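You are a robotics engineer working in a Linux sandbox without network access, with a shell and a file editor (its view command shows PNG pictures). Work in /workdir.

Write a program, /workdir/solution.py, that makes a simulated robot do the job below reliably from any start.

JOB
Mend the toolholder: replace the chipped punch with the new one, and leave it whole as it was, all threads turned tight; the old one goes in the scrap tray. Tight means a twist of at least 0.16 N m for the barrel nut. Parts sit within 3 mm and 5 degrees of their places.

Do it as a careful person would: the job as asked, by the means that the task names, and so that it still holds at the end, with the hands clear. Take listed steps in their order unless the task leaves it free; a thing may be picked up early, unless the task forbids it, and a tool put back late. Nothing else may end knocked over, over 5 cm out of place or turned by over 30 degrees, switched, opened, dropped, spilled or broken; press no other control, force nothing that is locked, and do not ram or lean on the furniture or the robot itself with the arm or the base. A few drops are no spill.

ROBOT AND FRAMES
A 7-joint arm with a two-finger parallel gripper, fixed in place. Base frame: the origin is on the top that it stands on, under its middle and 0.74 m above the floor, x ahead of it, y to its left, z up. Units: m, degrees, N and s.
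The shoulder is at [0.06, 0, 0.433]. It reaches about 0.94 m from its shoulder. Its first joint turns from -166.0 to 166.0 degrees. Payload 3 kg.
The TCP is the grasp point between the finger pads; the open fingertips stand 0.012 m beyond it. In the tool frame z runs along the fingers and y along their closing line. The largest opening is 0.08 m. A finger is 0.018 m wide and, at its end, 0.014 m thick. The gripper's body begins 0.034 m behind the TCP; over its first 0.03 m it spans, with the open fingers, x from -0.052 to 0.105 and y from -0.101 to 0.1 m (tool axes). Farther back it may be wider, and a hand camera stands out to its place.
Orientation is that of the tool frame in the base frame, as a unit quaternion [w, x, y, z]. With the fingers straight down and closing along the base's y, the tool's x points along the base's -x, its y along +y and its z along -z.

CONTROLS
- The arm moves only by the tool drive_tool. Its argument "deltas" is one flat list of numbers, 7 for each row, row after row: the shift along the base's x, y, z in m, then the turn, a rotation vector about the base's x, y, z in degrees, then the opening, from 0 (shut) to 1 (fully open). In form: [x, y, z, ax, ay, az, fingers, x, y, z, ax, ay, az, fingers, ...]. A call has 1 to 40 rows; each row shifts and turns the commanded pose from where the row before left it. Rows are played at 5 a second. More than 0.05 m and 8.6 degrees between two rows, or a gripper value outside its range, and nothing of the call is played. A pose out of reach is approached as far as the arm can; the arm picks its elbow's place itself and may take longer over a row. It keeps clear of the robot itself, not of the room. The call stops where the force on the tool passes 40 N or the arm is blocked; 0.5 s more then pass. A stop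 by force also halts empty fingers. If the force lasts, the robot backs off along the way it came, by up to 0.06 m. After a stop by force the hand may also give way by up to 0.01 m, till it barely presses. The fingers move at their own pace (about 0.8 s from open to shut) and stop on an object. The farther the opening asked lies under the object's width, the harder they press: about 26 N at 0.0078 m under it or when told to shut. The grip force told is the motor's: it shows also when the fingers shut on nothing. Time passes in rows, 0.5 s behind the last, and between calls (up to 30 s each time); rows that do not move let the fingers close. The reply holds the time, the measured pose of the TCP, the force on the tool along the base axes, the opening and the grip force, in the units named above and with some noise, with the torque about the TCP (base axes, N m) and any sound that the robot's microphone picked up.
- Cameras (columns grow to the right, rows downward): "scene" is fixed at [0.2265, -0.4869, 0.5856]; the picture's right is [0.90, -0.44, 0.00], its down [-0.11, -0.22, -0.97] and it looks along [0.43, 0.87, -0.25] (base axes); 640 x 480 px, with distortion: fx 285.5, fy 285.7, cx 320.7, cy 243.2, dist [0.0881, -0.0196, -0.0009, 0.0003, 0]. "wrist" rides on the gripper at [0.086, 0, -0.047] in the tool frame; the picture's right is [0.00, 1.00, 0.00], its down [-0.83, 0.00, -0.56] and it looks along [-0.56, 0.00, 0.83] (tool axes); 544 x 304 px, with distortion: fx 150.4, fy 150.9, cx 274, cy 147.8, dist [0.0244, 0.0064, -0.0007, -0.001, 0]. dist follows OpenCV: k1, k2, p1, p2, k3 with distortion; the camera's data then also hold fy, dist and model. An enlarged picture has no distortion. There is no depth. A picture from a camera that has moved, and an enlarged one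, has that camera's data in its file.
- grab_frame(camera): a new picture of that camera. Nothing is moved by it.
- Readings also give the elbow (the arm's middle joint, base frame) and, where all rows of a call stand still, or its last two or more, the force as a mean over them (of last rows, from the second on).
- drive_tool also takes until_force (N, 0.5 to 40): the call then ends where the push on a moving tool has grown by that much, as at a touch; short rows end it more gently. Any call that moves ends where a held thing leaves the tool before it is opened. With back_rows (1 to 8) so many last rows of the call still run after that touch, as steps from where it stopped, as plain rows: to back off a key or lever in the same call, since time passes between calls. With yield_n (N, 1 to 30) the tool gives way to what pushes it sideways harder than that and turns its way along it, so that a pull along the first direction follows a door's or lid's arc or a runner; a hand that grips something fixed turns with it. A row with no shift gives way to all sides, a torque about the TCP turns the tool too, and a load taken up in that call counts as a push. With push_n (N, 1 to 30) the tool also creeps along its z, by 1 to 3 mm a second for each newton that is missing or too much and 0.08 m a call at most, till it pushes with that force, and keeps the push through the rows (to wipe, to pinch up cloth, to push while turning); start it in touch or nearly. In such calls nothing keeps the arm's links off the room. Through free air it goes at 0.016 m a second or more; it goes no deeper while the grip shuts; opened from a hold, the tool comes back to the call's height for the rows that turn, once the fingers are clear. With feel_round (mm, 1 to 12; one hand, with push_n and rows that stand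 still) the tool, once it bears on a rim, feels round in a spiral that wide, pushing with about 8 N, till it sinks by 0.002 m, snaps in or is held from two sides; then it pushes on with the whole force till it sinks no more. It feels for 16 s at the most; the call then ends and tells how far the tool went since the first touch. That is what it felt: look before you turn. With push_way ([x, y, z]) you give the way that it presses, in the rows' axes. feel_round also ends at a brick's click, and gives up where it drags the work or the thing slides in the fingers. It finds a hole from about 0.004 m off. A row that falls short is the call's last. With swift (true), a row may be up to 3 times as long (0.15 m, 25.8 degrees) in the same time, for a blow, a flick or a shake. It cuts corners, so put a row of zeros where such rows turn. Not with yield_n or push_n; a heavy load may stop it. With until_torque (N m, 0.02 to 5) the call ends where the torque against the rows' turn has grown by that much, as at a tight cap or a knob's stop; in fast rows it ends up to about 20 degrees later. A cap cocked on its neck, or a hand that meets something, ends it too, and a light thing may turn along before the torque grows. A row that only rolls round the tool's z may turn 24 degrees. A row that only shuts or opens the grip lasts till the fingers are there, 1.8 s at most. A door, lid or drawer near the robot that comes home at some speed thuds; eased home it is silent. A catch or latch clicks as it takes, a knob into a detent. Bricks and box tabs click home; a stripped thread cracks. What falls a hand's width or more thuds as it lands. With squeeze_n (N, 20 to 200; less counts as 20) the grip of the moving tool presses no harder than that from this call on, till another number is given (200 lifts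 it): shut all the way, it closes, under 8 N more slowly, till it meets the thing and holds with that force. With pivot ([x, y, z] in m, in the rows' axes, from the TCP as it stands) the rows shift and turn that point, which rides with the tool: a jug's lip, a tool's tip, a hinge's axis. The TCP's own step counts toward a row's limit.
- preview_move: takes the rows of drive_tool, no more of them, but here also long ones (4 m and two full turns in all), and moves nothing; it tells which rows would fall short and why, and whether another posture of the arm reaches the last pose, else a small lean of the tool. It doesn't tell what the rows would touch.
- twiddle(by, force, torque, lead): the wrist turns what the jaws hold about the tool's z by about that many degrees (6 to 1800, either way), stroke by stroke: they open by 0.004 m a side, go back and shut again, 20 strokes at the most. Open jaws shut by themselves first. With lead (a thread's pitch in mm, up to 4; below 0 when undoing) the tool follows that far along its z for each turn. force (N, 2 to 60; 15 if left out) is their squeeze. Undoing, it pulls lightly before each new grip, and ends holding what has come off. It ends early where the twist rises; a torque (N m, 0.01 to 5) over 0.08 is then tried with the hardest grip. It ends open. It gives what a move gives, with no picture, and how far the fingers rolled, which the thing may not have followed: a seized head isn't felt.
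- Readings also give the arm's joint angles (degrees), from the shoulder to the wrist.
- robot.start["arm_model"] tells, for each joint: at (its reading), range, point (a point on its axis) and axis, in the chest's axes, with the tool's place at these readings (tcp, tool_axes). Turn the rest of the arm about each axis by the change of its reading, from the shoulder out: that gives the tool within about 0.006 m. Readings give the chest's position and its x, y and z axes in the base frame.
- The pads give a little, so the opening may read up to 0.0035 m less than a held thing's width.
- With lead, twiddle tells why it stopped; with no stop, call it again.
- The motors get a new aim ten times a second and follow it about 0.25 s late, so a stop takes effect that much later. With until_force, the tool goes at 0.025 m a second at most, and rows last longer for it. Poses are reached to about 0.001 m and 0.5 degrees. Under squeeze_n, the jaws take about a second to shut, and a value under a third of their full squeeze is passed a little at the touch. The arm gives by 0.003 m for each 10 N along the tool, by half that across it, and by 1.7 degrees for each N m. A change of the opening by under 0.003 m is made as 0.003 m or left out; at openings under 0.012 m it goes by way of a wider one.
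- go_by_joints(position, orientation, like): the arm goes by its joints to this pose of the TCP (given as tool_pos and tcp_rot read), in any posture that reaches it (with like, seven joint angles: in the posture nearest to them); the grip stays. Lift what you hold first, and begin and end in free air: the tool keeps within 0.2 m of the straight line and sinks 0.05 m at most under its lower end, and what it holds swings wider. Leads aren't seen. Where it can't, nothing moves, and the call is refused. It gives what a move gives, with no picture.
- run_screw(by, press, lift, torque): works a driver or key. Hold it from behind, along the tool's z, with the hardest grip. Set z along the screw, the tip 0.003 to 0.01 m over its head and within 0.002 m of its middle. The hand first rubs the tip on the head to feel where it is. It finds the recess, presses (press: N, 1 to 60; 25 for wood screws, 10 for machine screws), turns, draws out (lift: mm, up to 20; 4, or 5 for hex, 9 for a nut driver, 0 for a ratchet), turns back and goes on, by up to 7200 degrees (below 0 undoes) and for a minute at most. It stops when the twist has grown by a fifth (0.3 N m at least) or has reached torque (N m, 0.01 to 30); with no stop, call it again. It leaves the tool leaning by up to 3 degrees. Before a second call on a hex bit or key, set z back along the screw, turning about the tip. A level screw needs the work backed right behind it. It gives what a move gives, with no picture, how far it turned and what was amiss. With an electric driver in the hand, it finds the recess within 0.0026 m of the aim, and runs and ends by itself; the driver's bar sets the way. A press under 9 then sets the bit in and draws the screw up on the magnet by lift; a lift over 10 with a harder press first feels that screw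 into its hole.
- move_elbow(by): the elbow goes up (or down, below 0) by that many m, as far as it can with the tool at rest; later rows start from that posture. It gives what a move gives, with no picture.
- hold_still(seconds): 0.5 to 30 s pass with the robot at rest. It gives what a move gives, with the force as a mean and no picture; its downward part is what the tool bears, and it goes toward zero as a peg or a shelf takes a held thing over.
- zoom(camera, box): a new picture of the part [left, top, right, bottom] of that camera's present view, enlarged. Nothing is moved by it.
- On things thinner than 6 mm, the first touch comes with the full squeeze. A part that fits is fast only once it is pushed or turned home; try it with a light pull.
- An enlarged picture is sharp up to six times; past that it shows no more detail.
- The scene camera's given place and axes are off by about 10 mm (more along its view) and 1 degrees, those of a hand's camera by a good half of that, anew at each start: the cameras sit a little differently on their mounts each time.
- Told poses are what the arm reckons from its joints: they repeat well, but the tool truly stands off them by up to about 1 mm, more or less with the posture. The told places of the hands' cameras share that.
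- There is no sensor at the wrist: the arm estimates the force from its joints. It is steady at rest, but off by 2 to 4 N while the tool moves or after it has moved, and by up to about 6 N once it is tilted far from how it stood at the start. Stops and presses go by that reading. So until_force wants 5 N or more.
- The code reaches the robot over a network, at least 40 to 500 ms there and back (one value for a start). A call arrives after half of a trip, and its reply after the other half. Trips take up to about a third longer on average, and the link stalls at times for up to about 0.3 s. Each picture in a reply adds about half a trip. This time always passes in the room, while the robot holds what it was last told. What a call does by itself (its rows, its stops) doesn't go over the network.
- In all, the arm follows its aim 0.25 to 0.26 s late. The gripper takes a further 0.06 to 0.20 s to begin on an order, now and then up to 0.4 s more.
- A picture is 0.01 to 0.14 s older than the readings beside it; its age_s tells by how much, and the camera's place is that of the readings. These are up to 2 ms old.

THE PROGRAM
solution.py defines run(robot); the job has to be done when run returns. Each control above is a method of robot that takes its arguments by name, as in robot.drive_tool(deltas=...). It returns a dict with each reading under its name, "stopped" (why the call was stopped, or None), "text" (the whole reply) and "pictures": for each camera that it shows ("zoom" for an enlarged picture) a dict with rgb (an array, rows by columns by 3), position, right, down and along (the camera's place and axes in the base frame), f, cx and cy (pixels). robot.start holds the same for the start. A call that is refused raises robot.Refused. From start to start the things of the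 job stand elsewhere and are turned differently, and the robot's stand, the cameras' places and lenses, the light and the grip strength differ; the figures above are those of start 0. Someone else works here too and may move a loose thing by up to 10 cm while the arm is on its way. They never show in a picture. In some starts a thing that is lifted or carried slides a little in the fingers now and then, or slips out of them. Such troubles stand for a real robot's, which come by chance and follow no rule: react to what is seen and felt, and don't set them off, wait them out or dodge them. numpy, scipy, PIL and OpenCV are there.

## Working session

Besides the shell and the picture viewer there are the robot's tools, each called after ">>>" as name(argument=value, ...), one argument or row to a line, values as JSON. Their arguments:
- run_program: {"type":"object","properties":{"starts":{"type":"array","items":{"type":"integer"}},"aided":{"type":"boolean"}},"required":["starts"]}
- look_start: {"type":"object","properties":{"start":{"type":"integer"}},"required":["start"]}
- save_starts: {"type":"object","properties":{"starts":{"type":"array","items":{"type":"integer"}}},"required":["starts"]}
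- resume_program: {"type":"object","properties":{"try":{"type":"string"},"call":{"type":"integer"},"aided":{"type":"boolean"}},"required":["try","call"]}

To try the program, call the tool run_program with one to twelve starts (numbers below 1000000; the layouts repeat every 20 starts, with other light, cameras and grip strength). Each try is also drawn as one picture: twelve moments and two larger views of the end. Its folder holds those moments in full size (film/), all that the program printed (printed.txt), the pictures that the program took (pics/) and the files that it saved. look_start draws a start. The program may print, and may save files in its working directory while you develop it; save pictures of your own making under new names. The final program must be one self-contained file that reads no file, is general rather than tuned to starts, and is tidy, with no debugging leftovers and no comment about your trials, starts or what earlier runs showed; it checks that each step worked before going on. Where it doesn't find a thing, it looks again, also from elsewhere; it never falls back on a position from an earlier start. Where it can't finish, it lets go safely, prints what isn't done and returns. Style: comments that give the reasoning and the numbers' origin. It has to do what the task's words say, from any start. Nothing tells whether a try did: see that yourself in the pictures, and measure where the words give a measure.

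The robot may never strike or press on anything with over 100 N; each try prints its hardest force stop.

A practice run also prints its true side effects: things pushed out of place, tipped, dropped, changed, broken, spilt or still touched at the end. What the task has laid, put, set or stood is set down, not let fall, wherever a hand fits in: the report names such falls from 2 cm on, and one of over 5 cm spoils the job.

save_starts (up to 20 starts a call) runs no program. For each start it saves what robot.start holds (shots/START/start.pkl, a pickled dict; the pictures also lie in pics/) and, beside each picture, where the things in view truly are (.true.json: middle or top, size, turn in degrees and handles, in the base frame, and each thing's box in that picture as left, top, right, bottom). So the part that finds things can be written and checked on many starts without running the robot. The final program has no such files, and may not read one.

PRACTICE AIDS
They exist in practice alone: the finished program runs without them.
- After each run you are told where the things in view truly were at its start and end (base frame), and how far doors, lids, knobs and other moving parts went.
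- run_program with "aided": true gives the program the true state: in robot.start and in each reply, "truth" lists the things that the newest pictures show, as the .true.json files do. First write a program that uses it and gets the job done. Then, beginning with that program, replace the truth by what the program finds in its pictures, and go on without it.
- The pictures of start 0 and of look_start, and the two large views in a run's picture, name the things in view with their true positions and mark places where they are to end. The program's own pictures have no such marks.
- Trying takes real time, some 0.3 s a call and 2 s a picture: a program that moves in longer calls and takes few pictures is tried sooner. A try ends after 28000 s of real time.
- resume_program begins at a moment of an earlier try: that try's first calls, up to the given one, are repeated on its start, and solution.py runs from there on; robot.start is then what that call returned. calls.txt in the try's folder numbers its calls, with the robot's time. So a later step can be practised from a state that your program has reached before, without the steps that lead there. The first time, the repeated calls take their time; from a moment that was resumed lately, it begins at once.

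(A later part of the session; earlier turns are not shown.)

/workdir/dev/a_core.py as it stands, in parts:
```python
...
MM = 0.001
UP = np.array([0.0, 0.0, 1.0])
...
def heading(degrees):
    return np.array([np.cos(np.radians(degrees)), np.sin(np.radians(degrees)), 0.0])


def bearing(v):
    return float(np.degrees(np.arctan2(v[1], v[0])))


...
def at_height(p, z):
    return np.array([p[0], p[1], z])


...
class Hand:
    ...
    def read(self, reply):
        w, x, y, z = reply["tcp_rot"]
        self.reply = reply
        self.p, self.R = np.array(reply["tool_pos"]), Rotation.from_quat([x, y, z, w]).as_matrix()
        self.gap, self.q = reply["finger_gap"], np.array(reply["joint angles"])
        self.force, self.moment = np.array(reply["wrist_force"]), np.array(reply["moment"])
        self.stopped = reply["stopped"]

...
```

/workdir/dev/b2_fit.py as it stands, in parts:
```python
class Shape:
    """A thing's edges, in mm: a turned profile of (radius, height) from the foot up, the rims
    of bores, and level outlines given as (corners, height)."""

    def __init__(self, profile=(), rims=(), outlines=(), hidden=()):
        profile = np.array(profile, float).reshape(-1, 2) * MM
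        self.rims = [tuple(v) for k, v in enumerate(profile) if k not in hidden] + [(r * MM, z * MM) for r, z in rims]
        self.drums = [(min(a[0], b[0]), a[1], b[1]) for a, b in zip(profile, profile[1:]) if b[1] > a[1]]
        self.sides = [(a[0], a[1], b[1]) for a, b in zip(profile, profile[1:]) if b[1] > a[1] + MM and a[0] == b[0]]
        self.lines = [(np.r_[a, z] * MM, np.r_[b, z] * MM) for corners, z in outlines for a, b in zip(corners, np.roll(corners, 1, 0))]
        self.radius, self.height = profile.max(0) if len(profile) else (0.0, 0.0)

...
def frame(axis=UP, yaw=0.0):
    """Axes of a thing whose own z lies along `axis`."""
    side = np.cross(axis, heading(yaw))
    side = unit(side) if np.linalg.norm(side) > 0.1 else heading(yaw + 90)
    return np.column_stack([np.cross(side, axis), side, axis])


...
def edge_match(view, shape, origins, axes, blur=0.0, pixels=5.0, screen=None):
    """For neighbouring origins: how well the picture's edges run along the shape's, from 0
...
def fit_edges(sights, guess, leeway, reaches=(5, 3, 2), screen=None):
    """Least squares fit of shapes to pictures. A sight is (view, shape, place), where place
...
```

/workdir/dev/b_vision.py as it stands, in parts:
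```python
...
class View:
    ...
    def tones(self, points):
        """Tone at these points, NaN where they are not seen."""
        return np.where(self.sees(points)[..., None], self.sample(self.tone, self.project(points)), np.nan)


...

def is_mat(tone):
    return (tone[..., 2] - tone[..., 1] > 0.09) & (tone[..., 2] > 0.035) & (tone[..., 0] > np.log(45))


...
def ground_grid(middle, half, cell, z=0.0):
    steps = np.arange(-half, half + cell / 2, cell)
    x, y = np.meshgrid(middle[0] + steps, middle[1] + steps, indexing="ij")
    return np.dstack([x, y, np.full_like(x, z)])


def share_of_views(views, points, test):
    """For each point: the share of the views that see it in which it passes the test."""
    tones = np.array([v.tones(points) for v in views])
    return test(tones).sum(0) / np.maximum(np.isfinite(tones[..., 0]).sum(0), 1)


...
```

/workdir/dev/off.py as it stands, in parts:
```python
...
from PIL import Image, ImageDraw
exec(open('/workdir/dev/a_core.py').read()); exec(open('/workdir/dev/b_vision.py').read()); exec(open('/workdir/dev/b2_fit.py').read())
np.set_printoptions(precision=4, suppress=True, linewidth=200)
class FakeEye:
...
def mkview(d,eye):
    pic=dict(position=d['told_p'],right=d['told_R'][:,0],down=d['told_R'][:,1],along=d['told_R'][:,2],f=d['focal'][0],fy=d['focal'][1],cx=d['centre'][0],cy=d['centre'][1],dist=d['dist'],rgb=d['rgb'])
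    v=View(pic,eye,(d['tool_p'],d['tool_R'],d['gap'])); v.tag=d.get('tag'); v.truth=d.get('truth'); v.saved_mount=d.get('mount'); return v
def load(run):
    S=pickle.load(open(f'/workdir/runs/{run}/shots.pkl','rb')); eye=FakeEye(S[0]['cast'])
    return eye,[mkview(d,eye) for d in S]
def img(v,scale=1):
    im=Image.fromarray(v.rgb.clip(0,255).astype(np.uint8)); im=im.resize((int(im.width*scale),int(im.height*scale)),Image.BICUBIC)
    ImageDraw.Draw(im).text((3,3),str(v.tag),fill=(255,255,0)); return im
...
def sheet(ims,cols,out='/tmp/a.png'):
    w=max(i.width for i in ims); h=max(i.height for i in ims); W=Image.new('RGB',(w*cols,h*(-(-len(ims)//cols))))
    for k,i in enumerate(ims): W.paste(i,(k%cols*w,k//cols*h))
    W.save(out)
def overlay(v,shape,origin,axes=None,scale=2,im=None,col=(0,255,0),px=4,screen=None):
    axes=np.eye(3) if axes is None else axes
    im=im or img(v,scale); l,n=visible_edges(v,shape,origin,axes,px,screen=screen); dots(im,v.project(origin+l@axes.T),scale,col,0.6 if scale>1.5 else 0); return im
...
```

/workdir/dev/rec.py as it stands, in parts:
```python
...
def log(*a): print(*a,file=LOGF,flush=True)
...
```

```bash
cd /workdir
cat >> dev/off.py <<'E'
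import json
def load_survey(n):
    d=pickle.load(open(f'/workdir/runs/008_start{n}/survey.pkl','rb')); eye=FakeEye(d['cast'])
    return eye,{k:[mkview(x,eye) for x in d[k]] for k in ('pan','close','zoom')}
def truth0(n):
    T={}
    for f in glob.glob(f'/workdir/shots/{n%20}/pics/*.true.json'):
        for t in json.load(open(f))['things']: T[t['name']]=t
    return T
E
cat > /tmp/v4.py <<'E'
exec(open('/workdir/dev/off.py').read())
ims=[]
for n in (1,5,10,13):
    eye,S=load_survey(n); ims+=[img(v) for v in S['close']]
sheet(ims,3)
for n in range(20):
    T=truth0(n); print(n,{k[:9]:(v['centre'][:2],v['yaw']) for k,v in T.items() if k in('barrel nut','new punch','scrap tray','leaflet')})
E
python3 /tmp/v4.py
```

```text
0 {'new punch': ([0.196, 0.582], 56.0), 'barrel nu': ([0.148, 0.481], 45.0), 'scrap tra': ([0.294, 0.514], 35.0)}
1 {'new punch': ([0.303, 0.801], 35.0), 'barrel nu': ([0.219, 0.622], 45.0), 'leaflet': ([0.112, 0.875], 56.0), 'scrap tra': ([0.383, 0.66], 109.0)}
2 {'new punch': ([0.294, 0.747], 47.0), 'barrel nu': ([0.184, 0.587], 45.0), 'scrap tra': ([0.378, 0.601], 33.0)}
3 {'new punch': ([0.266, 0.743], 64.0), 'barrel nu': ([0.184, 0.587], 45.0), 'leaflet': ([-0.057, 0.656], 50.0)}
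4 {'new punch': ([0.332, 0.66], 18.0), 'barrel nu': ([0.184, 0.516], 45.0), 'scrap tra': ([0.323, 0.46], -99.0)}
5 {'new punch': ([0.364, 0.806], 45.0), 'barrel nu': ([0.254, 0.658], 45.0)}
6 {'new punch': ([0.327, 0.659], 58.0), 'barrel nu': ([0.29, 0.552], 45.0), 'scrap tra': ([0.451, 0.483], 44.0)}
7 {'new punch': ([0.303, 0.559], 35.0), 'barrel nu': ([0.184, 0.516], 45.0), 'scrap tra': ([0.126, 0.616], 10.0), 'leaflet': ([-0.021, 0.734], 45.0)}
8 {'new punch': ([0.316, 0.786], 44.0), 'barrel nu': ([0.219, 0.622], 45.0), 'scrap tra': ([0.396, 0.704], 41.0), 'leaflet': ([0.096, 0.839], 58.0)}
9 {'new punch': ([0.305, 0.7], 40.0), 'barrel nu': ([0.219, 0.622], 45.0)}
10 {'new punch': ([0.722, 0.333], -19.0), 'barrel nu': ([0.545, 0.285], 0.0), 'scrap tra': ([0.579, 0.392], 38.0), 'leaflet': ([0.537, 0.596], 1.0)}
11 {'new punch': ([0.259, 0.642], 42.0), 'barrel nu': ([0.184, 0.516], 45.0), 'scrap tra': ([0.341, 0.504], 31.0)}
12 {'new punch': ([0.398, 0.629], 68.0), 'barrel nu': ([0.219, 0.552], 45.0), 'scrap tra': ([0.136, 0.602], -123.0)}
13 {'new punch': ([0.456, 0.725], 58.0), 'barrel nu': ([0.254, 0.587], 45.0)}
14 {'new punch': ([0.23, 0.665], 64.0), 'barrel nu': ([0.219, 0.552], 45.0), 'leaflet': ([-0.021, 0.682], 45.0)}
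15 {'new punch': ([0.272, 0.758], 39.0), 'barrel nu': ([0.184, 0.587], 45.0), 'scrap tra': ([0.367, 0.661], -113.0), 'leaflet': ([0.007, 0.745], 55.0)}
16 {'new punch': ([0.196, 0.73], 38.0), 'barrel nu': ([0.184, 0.587], 45.0), 'leaflet': ([-0.043, 0.727], 43.0)}
17 {'new punch': ([0.319, 0.792], 62.0), 'barrel nu': ([0.219, 0.622], 45.0), 'scrap tra': ([0.384, 0.632], 14.0)}
18 {'new punch': ([0.276, 0.752], 61.0), 'barrel nu': ([0.184, 0.587], 45.0), 'scrap tra': ([0.276, 0.565], 43.0), 'leaflet': ([-0.051, 0.728], 43.0)}
19 {'new punch': ([0.285, 0.754], 41.0), 'barrel nu': ([0.184, 0.587], 45.0), 'scrap tra': ([0.342, 0.614], 57.0)}
```

View /tmp/a.png

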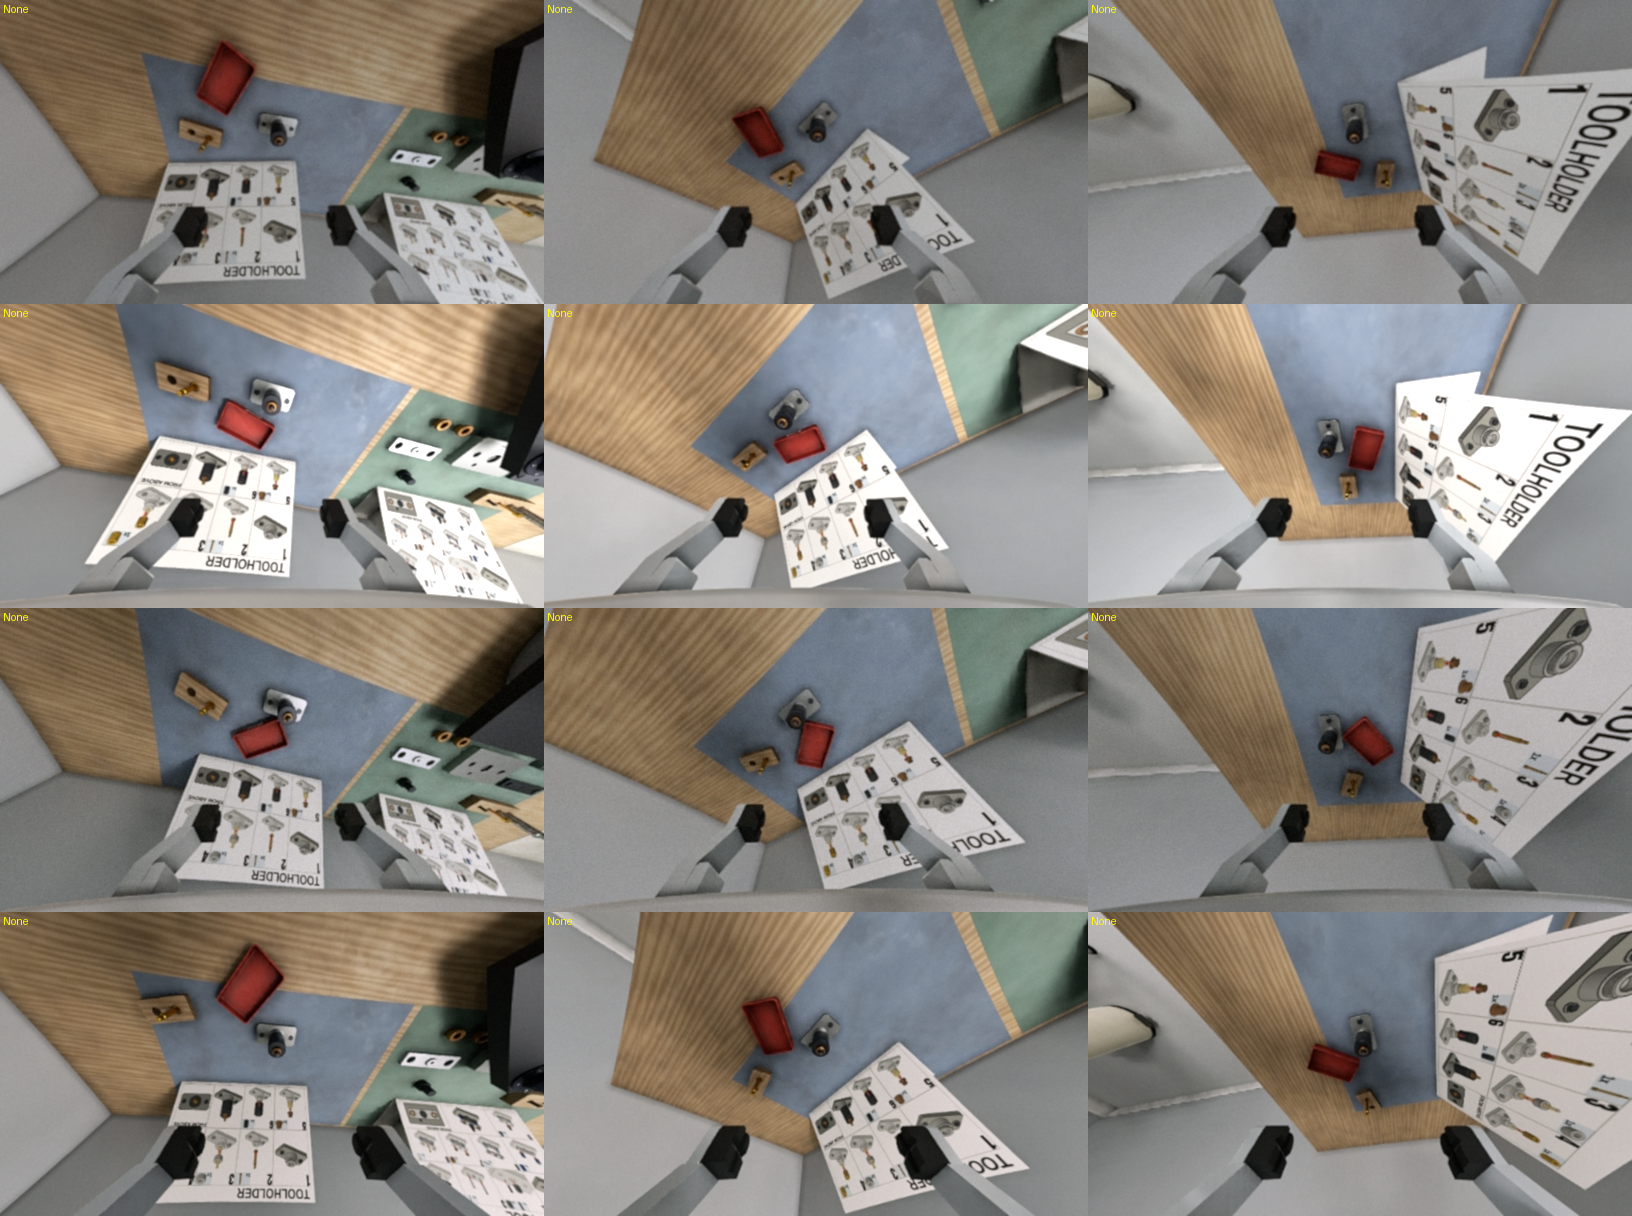

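```bash
cd /workdir && cat > /tmp/v5.py <<'E'
exec(open('/workdir/dev/off.py').read())
def is_wood(t): return (t[...,1]>0.1)&(t[...,1]<0.5)&(t[...,2]<-0.17)&(t[...,2]>-0.7)
def is_grey(t): return (np.abs(t[...,1])<0.07)&(np.abs(t[...,2]-t[...,1])<0.08)
ims=[]
for n in (1,2,5,7,9,10,12,13,14):
    eye,S=load_survey(n); H=np.array(truth0(n)['barrel nut']['centre'])
    g=ground_grid(H,0.55,0.005); vs=S['close']
    mat,wood,grey=[share_of_views(vs,g,f) for f in (is_mat,is_wood,is_grey)]; red=share_of_views(vs,g+0.02*UP,is_red)
    rgb=mat[...,None]*[0,0,255]+wood[...,None]*[0,200,0]+red[...,None]*[255,0,0]+grey[...,None]*[200,200,200]
    ims.append(Image.fromarray(rgb.clip(0,255).astype(np.uint8)[::-1,::-1]).resize((442,442),Image.NEAREST))
    T=vs[0].tones(g); 
    print(n,eye.cast,'mat',np.nanmedian(T[mat>.9],0),'wood',np.nanmedian(T[wood>.9],0),'red',np.nanmedian(vs[0].tones(g+.02*UP)[red>.9],0))
sheet(ims,3)
E
python3 /tmp/v5.py
```

```text
1 [1.0407 1.     0.9449] mat [ 4.7553 -0.0672  0.1026] wood [ 4.6598  0.2046 -0.2996] red [ 3.5716  1.0671 -0.1676]
2 [1.0896 1.     0.8838] mat [ 4.927  -0.0679  0.0957] wood [ 4.8175  0.2007 -0.3041] red [ 3.821   0.9798 -0.1608]
5 [0.981  1.     0.9928] mat [ 5.145  -0.0763  0.1089] wood [ 5.0302  0.1996 -0.2789] red [ 4.2845  0.8866 -0.0829]
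7 [0.9739 1.     0.953 ] mat [ 4.9388 -0.0706  0.1041] wood [ 4.9243  0.1967 -0.2923] red [ 4.0889  0.897  -0.1093]
9 [1.0464 1.     0.883 ] mat [ 4.9533 -0.0602  0.0883] wood [ 4.8289  0.2072 -0.3156] red [ 3.9462  1.006  -0.1761]
10 [1.0114 1.     0.9066] mat [ 4.8114 -0.09    0.1091] wood [ 4.7109  0.192  -0.2957] red [ 3.9447  0.8762 -0.1083]
12 [0.8859 1.     0.9935] mat [ 4.8248 -0.076   0.1004] wood [ 4.7155  0.2037 -0.3005] red [ 3.9648  0.9511 -0.1041]
13 [0.9571 1.     0.9742] mat [ 4.85   -0.0787  0.1006] wood [ 4.7454  0.2052 -0.3023] red [ 3.7806  0.9817 -0.129 ]
14 [1.0485 1.     0.9021] mat [ 4.9129 -0.0723  0.1014] wood [ 4.8366  0.2005 -0.3005] red [ 3.8005  1.0212 -0.1661]
```

View /tmp/a.png

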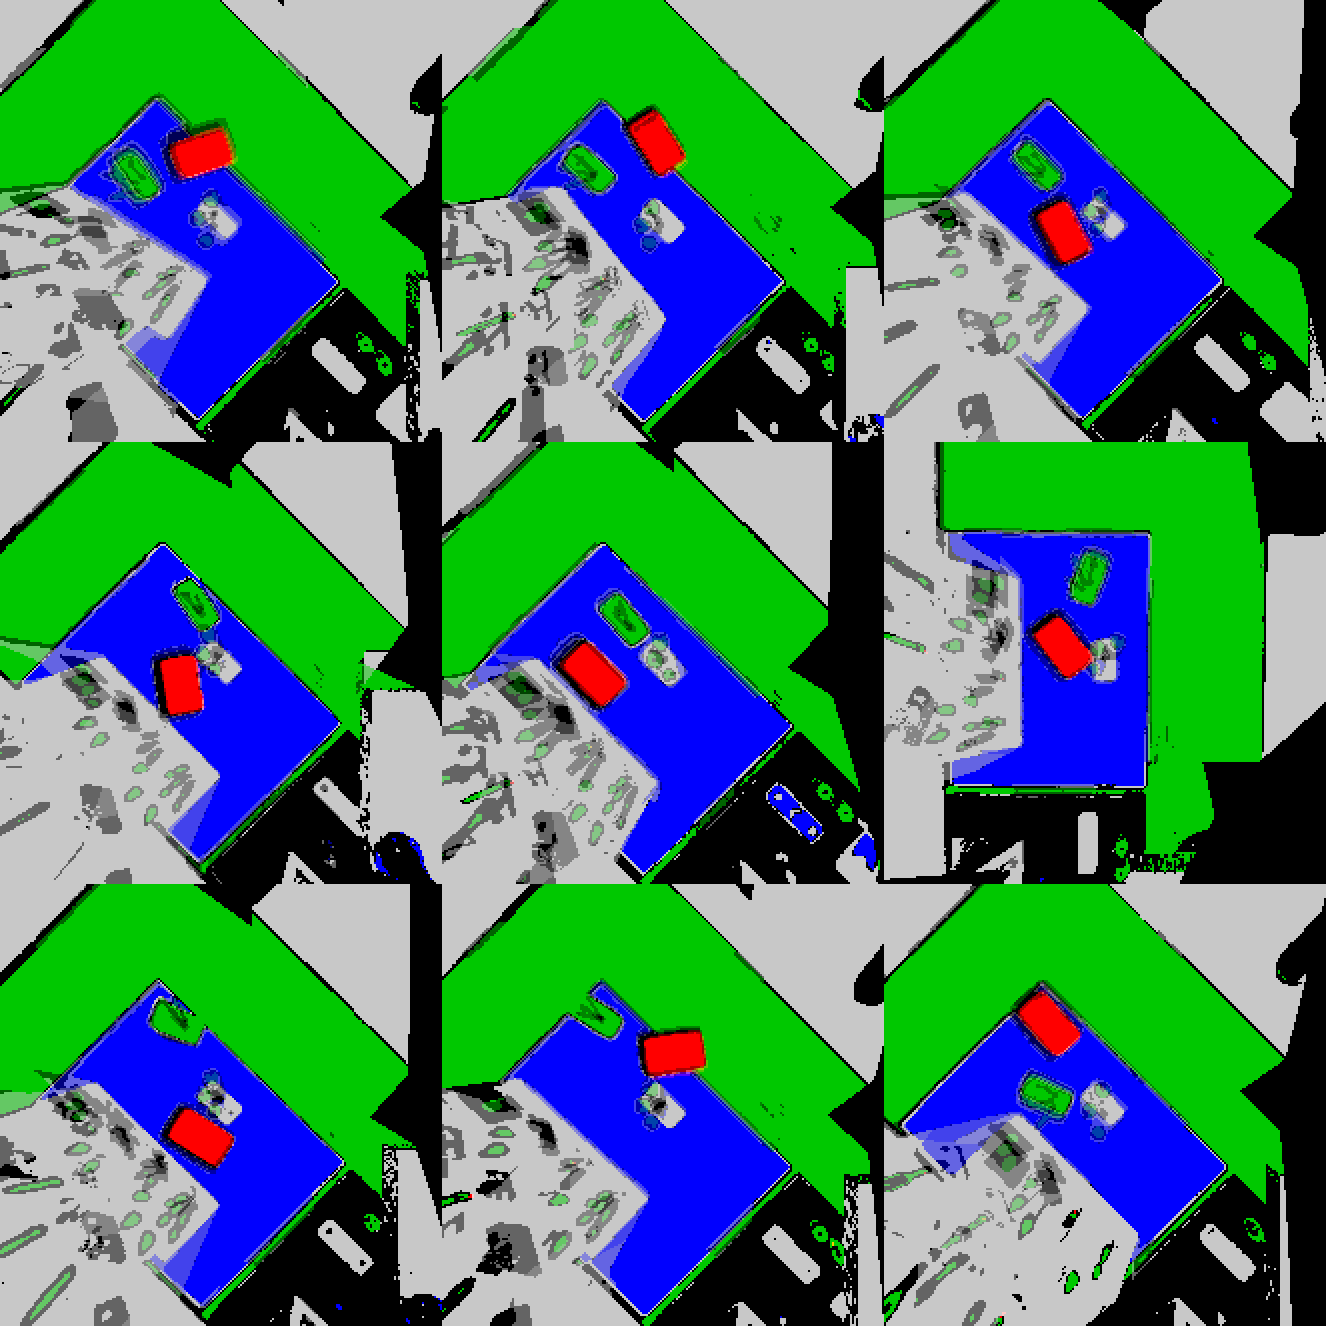

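```bash
cd /workdir && python3 - <<'E'
s=open('dev/b_vision.py').read()
a=s.index('def is_mat(tone)')
s=s[:a]+'''# Colour classes, as ranges of log(R/G) and log(B/G). Typical values: mat (-0.07, 0.10),
# wood (0.20, -0.30), tray (0.95, -0.13), brass and yellow paint under -0.7 in blue.

def is_mat(tone):
    return (tone[..., 2] - tone[..., 1] > 0.09) & (tone[..., 2] > 0.035) & (tone[..., 0] > np.log(40))


def is_wood(tone):
    return (tone[..., 1] > 0.1) & (tone[..., 1] < 0.5) & (tone[..., 2] < -0.17) & (tone[..., 2] > -0.7)


def is_bare(tone):
    return is_mat(tone) | is_wood(tone)


def is_red(tone):
    return (tone[..., 1] > 0.55) & (tone[..., 2] > -0.45)


def is_yellowish(tone):
    return tone[..., 2] < -0.65


def is_colourless(tone):
    return (np.abs(tone[..., 1]) < 0.25) & (np.abs(tone[..., 2]) < 0.35)


def is_white(tone):
    return (np.abs(tone[..., 1]) < 0.07) & (np.abs(tone[..., 2] - tone[..., 1]) < 0.08) & (tone[..., 0] > np.log(70))


def ground_grid(middle, half, cell, z=0.0):
    steps = np.arange(-half, half + cell / 2, cell)
    x, y = np.meshgrid(middle[0] + steps, middle[1] + steps, indexing="ij")
    return np.dstack([x, y, np.full_like(x, z)])


def share_of_views(views, points, test):
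    """For each point: the share of the views that see it in which it passes the test."""
    tones = np.array([v.tones(points) for v in views])
    return test(tones).sum(0) / np.maximum(np.isfinite(tones[..., 0]).sum(0), 1)


def largest_patch(mask):
    labels, count = ndimage.label(mask)
    return labels == 1 + np.argmax(np.bincount(labels.ravel())[1:]) if count else mask


def peaks(score, spacing, count):
    """Indices of the highest local maxima, best first."""
    tops = np.argwhere((score == ndimage.maximum_filter(score, spacing)) & np.isfinite(score))
    return [tuple(k) for k in tops[np.argsort(-score[tuple(tops.T)], kind="stable")[:count]]]


def best_template(layer, grid, template, half, yaws):
    """Where and how turned a template, a function of (along, across) that gives weights,
    fits a layer of the ground grid best. Returns (score, place, yaw)."""
    cell = grid[1, 0, 0] - grid[0, 0, 0]
    near = ground_grid((0, 0), cell * np.ceil(half / cell), cell)
    best = (-np.inf, None, None)
    for yaw in yaws:
        weights = template(near @ heading(yaw), near @ heading(yaw + 90))
        score = cv2.filter2D(layer.astype(np.float32), -1, weights.astype(np.float32), borderType=cv2.BORDER_CONSTANT)
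        k = np.unravel_index(np.argmax(score), score.shape)
        if score[k] > best[0]:
            best = (float(score[k]), at_height(grid[k], 0), float(yaw))
    return best


def spread(mask):
    return mask / mask.sum()
'''
open('dev/b_vision.py','w').write(s)
s=open('dev/b2_fit.py').read()
s=s.replace('''of bores, and level outlines given as (corners, height)."""''','''of bores, and closed outlines through corners (x, y, z). Hidden corners of the profile
    show no edge."""''')
s=s.replace("self.lines = [(np.r_[a, z] * MM, np.r_[b, z] * MM) for corners, z in outlines for a, b in zip(corners, np.roll(corners, 1, 0))]",
"self.lines = [(a * MM, b * MM) for corners in outlines for a, b in zip(np.array(corners), np.roll(corners, 1, 0))]")
open('dev/b2_fit.py','w').write(s)
E
cat > dev/c_things.py <<'E'


# ---------------------------------------------------------------- the things

def chamfered(length, width, chamfer, z):
    a, b, c = length / 2, width / 2, chamfer
    return [(x, y, z) for x, y in [(a, b - c), (a - c, b), (c - a, b), (-a, b - c), (-a, c - b), (c - a, -b), (a - c, -b), (a, c - b)]]


# The kit's measures, in mm, taken from enlarged pictures.
PLATE = chamfered(103.2, 57, 5.8, 11.3)
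WHOLE_HOLDER = Shape([(21, 11.3), (21, 31), (21, 87.4), (20.3, 88), (10, 88), (10, 96.8), (8.9, 98), (4.5, 98), (4.5, 108)],
                     rims=[(11.4, 88), (6.3, 97)], outlines=[PLATE], hidden=(4, 7, 8))
TRAY = Shape(outlines=[chamfered(140, 85, 4, 28)])
# An A3 sheet that leans back; its own origin is the middle of its lower edge.
LEAFLET = Shape(outlines=[[(-210, 0, 2), (210, 0, 2), (210, 134, 265), (-210, 134, 265)]])


def flat(x):
    """Place of a thing that stands on the bench, from (x, y, yaw)."""
    return at_height(x, 0), frame(UP, x[2]), None


def find_leaflet(views, middle):
    """(x, y, yaw): bare bench before and beside a white slope that is as wide as the sheet."""
    def template(along, back):
        under = (np.abs(along) < 0.205) & (back > 0.005) & (back < 0.06)
        before = (np.abs(along) < 0.205) & (back < -0.005) & (back > -0.03)
        beside = (np.abs(np.abs(along) - 0.235) < 0.02) & (back > 0) & (back < 0.06)
        return 0.7 * spread(before) + 0.3 * spread(beside) - spread(under)

    grid = ground_grid(middle, 0.55, 0.005)
    layer = share_of_views(views, grid, is_mat) + 0.5 * share_of_views(views, grid, is_wood) - share_of_views(views, grid, is_white)
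    score, place, yaw = best_template(layer, grid, template, 0.27, range(0, 360, 4))
    x, _ = fit_edges([(v, LEAFLET, flat) for v in views], [*place[:2], yaw], [0.01, 0.01, 3], (8, 5, 3))
    return x, score


def behind_leaflet(leaflet, points, border=0.0):
    local = (points - at_height(leaflet, 0)) @ frame(UP, leaflet[2])
    return (np.abs(local[..., 0]) < 0.21 + border) & (local[..., 1] > -border)


def find_tray(views, middle, half):
    """(x, y, yaw) of a red box with the tray's measures, or None."""
    def template(along, across):
        beyond = np.maximum(np.abs(along) - 0.07, np.abs(across) - 0.0425)
        return spread(beyond < 0) - 0.5 * spread((beyond > 0) & (beyond < 0.015))

    grid = ground_grid(middle, half, 0.003, 0.028)
    score, place, yaw = best_template(share_of_views(views, grid, is_red), grid, template, 0.11, range(0, 180, 4))
    x, _ = fit_edges([(v, TRAY, flat) for v in views], [*place[:2], yaw], [0.004, 0.004, 3], (4, 3, 2))
    return x, score


def holder_candidates(views, grid, allowed):
    """Dark upright things, as (x, y, yaw), those most like the holder first."""
    tones = np.array([v.tones(grid + z * UP) for v in views for z in (0.035, 0.05, 0.065)])
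    light = np.where(is_red(tones) | np.isnan(tones[..., 0]), np.log(150), tones[..., 0]).mean(0)
    found = []
    for k in peaks(np.where(allowed, -ndimage.gaussian_filter(light, 1.5), -np.inf), 11, 6):
        spots = ground_grid(grid[k], 0.016, 0.002).reshape(-1, 3)
        # Each view has its own best spot: the camera's mount is not yet known.
        matches = np.array([[edge_match(v, WHOLE_HOLDER, spots, frame(UP, yaw), 1.0, 3.0) for v in views] for yaw in range(0, 180, 6)])
        turn = int(np.argmax(matches.max(2).mean(1)))
        found.append((matches[turn].max(1).mean(), np.r_[spots[matches[turn].argmax(1)].mean(0)[:2], 6.0 * turn]))
    return sorted(found, key=lambda f: -f[0])
E
sed -i "s#exec(open('/workdir/dev/b2_fit.py').read())#exec(open('/workdir/dev/b2_fit.py').read()); exec(open('/workdir/dev/c_things.py').read())#" dev/off.py
cat > /tmp/s1.py <<'E'
exec(open('/workdir/dev/off.py').read())
ims=[]
for n in (1,2,5,7,9,10,12,13,14):
    t=time.time(); eye,S=load_survey(n); T=truth0(n); H=np.array(T['barrel nut']['centre']); vs=S['close']
    mid=at_height(vs[1].tool_p+0.1*heading(bearing(vs[1].tool_R[:,1])-90),0)
    L,ls=find_leaflet(vs,mid); TR,ts=find_tray(vs,mid,0.4); t1=time.time()
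    g=ground_grid(mid,0.55,0.005); mat=largest_patch(ndimage.binary_opening(share_of_views(vs,g,is_mat)>0.5,iterations=2))
    allowed=(ndimage.distance_transform_edt(~mat)*0.005<0.06)&~behind_leaflet(L,g,0.03)
    C=holder_candidates(S['zoom'],g,allowed)
    print(n,'leaf',L,'%.2f'%ls,'tray',TR,'%.2f'%ts,T.get('scrap tray',{}).get('centre'),'holder',(C[0][1][:2]-H[:2])*1000,C[0][1][2],[round(float(c[0]),2) for c in C],'%.1f %.1f'%(t1-t,time.time()-t1))
    v=vs[0]; im=overlay(v,LEAFLET,*flat(L)[:2],scale=1,col=(255,0,255),px=2); overlay(v,TRAY,*flat(TR)[:2],scale=1,im=im,px=2); overlay(v,WHOLE_HOLDER,*flat(C[0][1])[:2],scale=1,im=im,px=3); ims.append(im)
sheet(ims,3)
E
python3 /tmp/s1.py
```

```text
1 leaf [ 0.1968  0.8242 56.7997] 1.55 tray [  0.3843   0.6662 109.1032] 0.86 [0.383, 0.66, 0.014] holder [3.1353 5.7603] 48.0 [0.63, 0.19, 0.17, 0.13, 0.12, 0.09] 0.9 2.6
2 leaf [ 0.1028  0.7137 39.0384] 1.69 tray [ 0.3774  0.598  32.6804] 0.84 [0.378, 0.601, 0.014] holder [-0.6456 -0.6787] 48.0 [0.64, 0.15, 0.14, 0.12, 0.11, 0.07] 1.0 2.7
5 leaf [ 0.1821  0.8484 48.2899] 1.59 tray [ 0.2257  0.7553 28.0063] 0.86 None holder [ 3.6861 -0.9223] 42.0 [0.66, 0.31, 0.18, 0.12, 0.07, 0.05] 0.9 2.2
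7 leaf [ 0.0495  0.6634 44.9341] 1.63 tray [0.1279 0.6094 8.7702] 0.90 [0.126, 0.616, 0.014] holder [-0.308  -1.2034] 48.0 [0.62, 0.29, 0.11, 0.1, 0.07, 0.02] 0.8 2.1
9 leaf [ 0.068   0.7671 39.8051] 1.29 tray [ 0.1952  0.7885 47.1402] 0.83 None holder [-1.712  -4.5618] 42.0 [0.62, 0.29, 0.25, 0.17, 0.16, 0.05] 0.9 2.6
10 leaf [0.5473 0.4954 0.6913] 1.66 tray [ 0.5789  0.3853 36.1838] 0.91 [0.579, 0.392, 0.014] holder [ 3.5922 -0.9059] 0.0 [0.61, 0.24, 0.14, 0.14, 0.13, 0.11] 0.9 2.5
12 leaf [ 0.1216  0.7099 45.3134] 1.48 tray [ 0.1387  0.5987 56.9203] 0.89 [0.136, 0.602, 0.014] holder [ 3.3774 -0.1935] 48.0 [0.66, 0.34, 0.27, 0.16, 0.08, 0.06] 0.9 2.2
13 leaf [ 0.1624  0.7783 47.0258] 1.62 tray [ 0.3832  0.5553 96.5004] 0.83 None holder [-3.3184 -2.4851] 48.0 [0.6, 0.36, 0.16, 0.14, 0.14, 0.08] 0.9 2.6
14 leaf [ 0.0459  0.6155 43.9251] 1.61 tray [ 0.4194  0.6868 40.6152] 0.92 None holder [0.9466 3.0233] 48.0 [0.66, 0.25, 0.22, 0.13, 0.12, 0.12] 0.9 2.4
```

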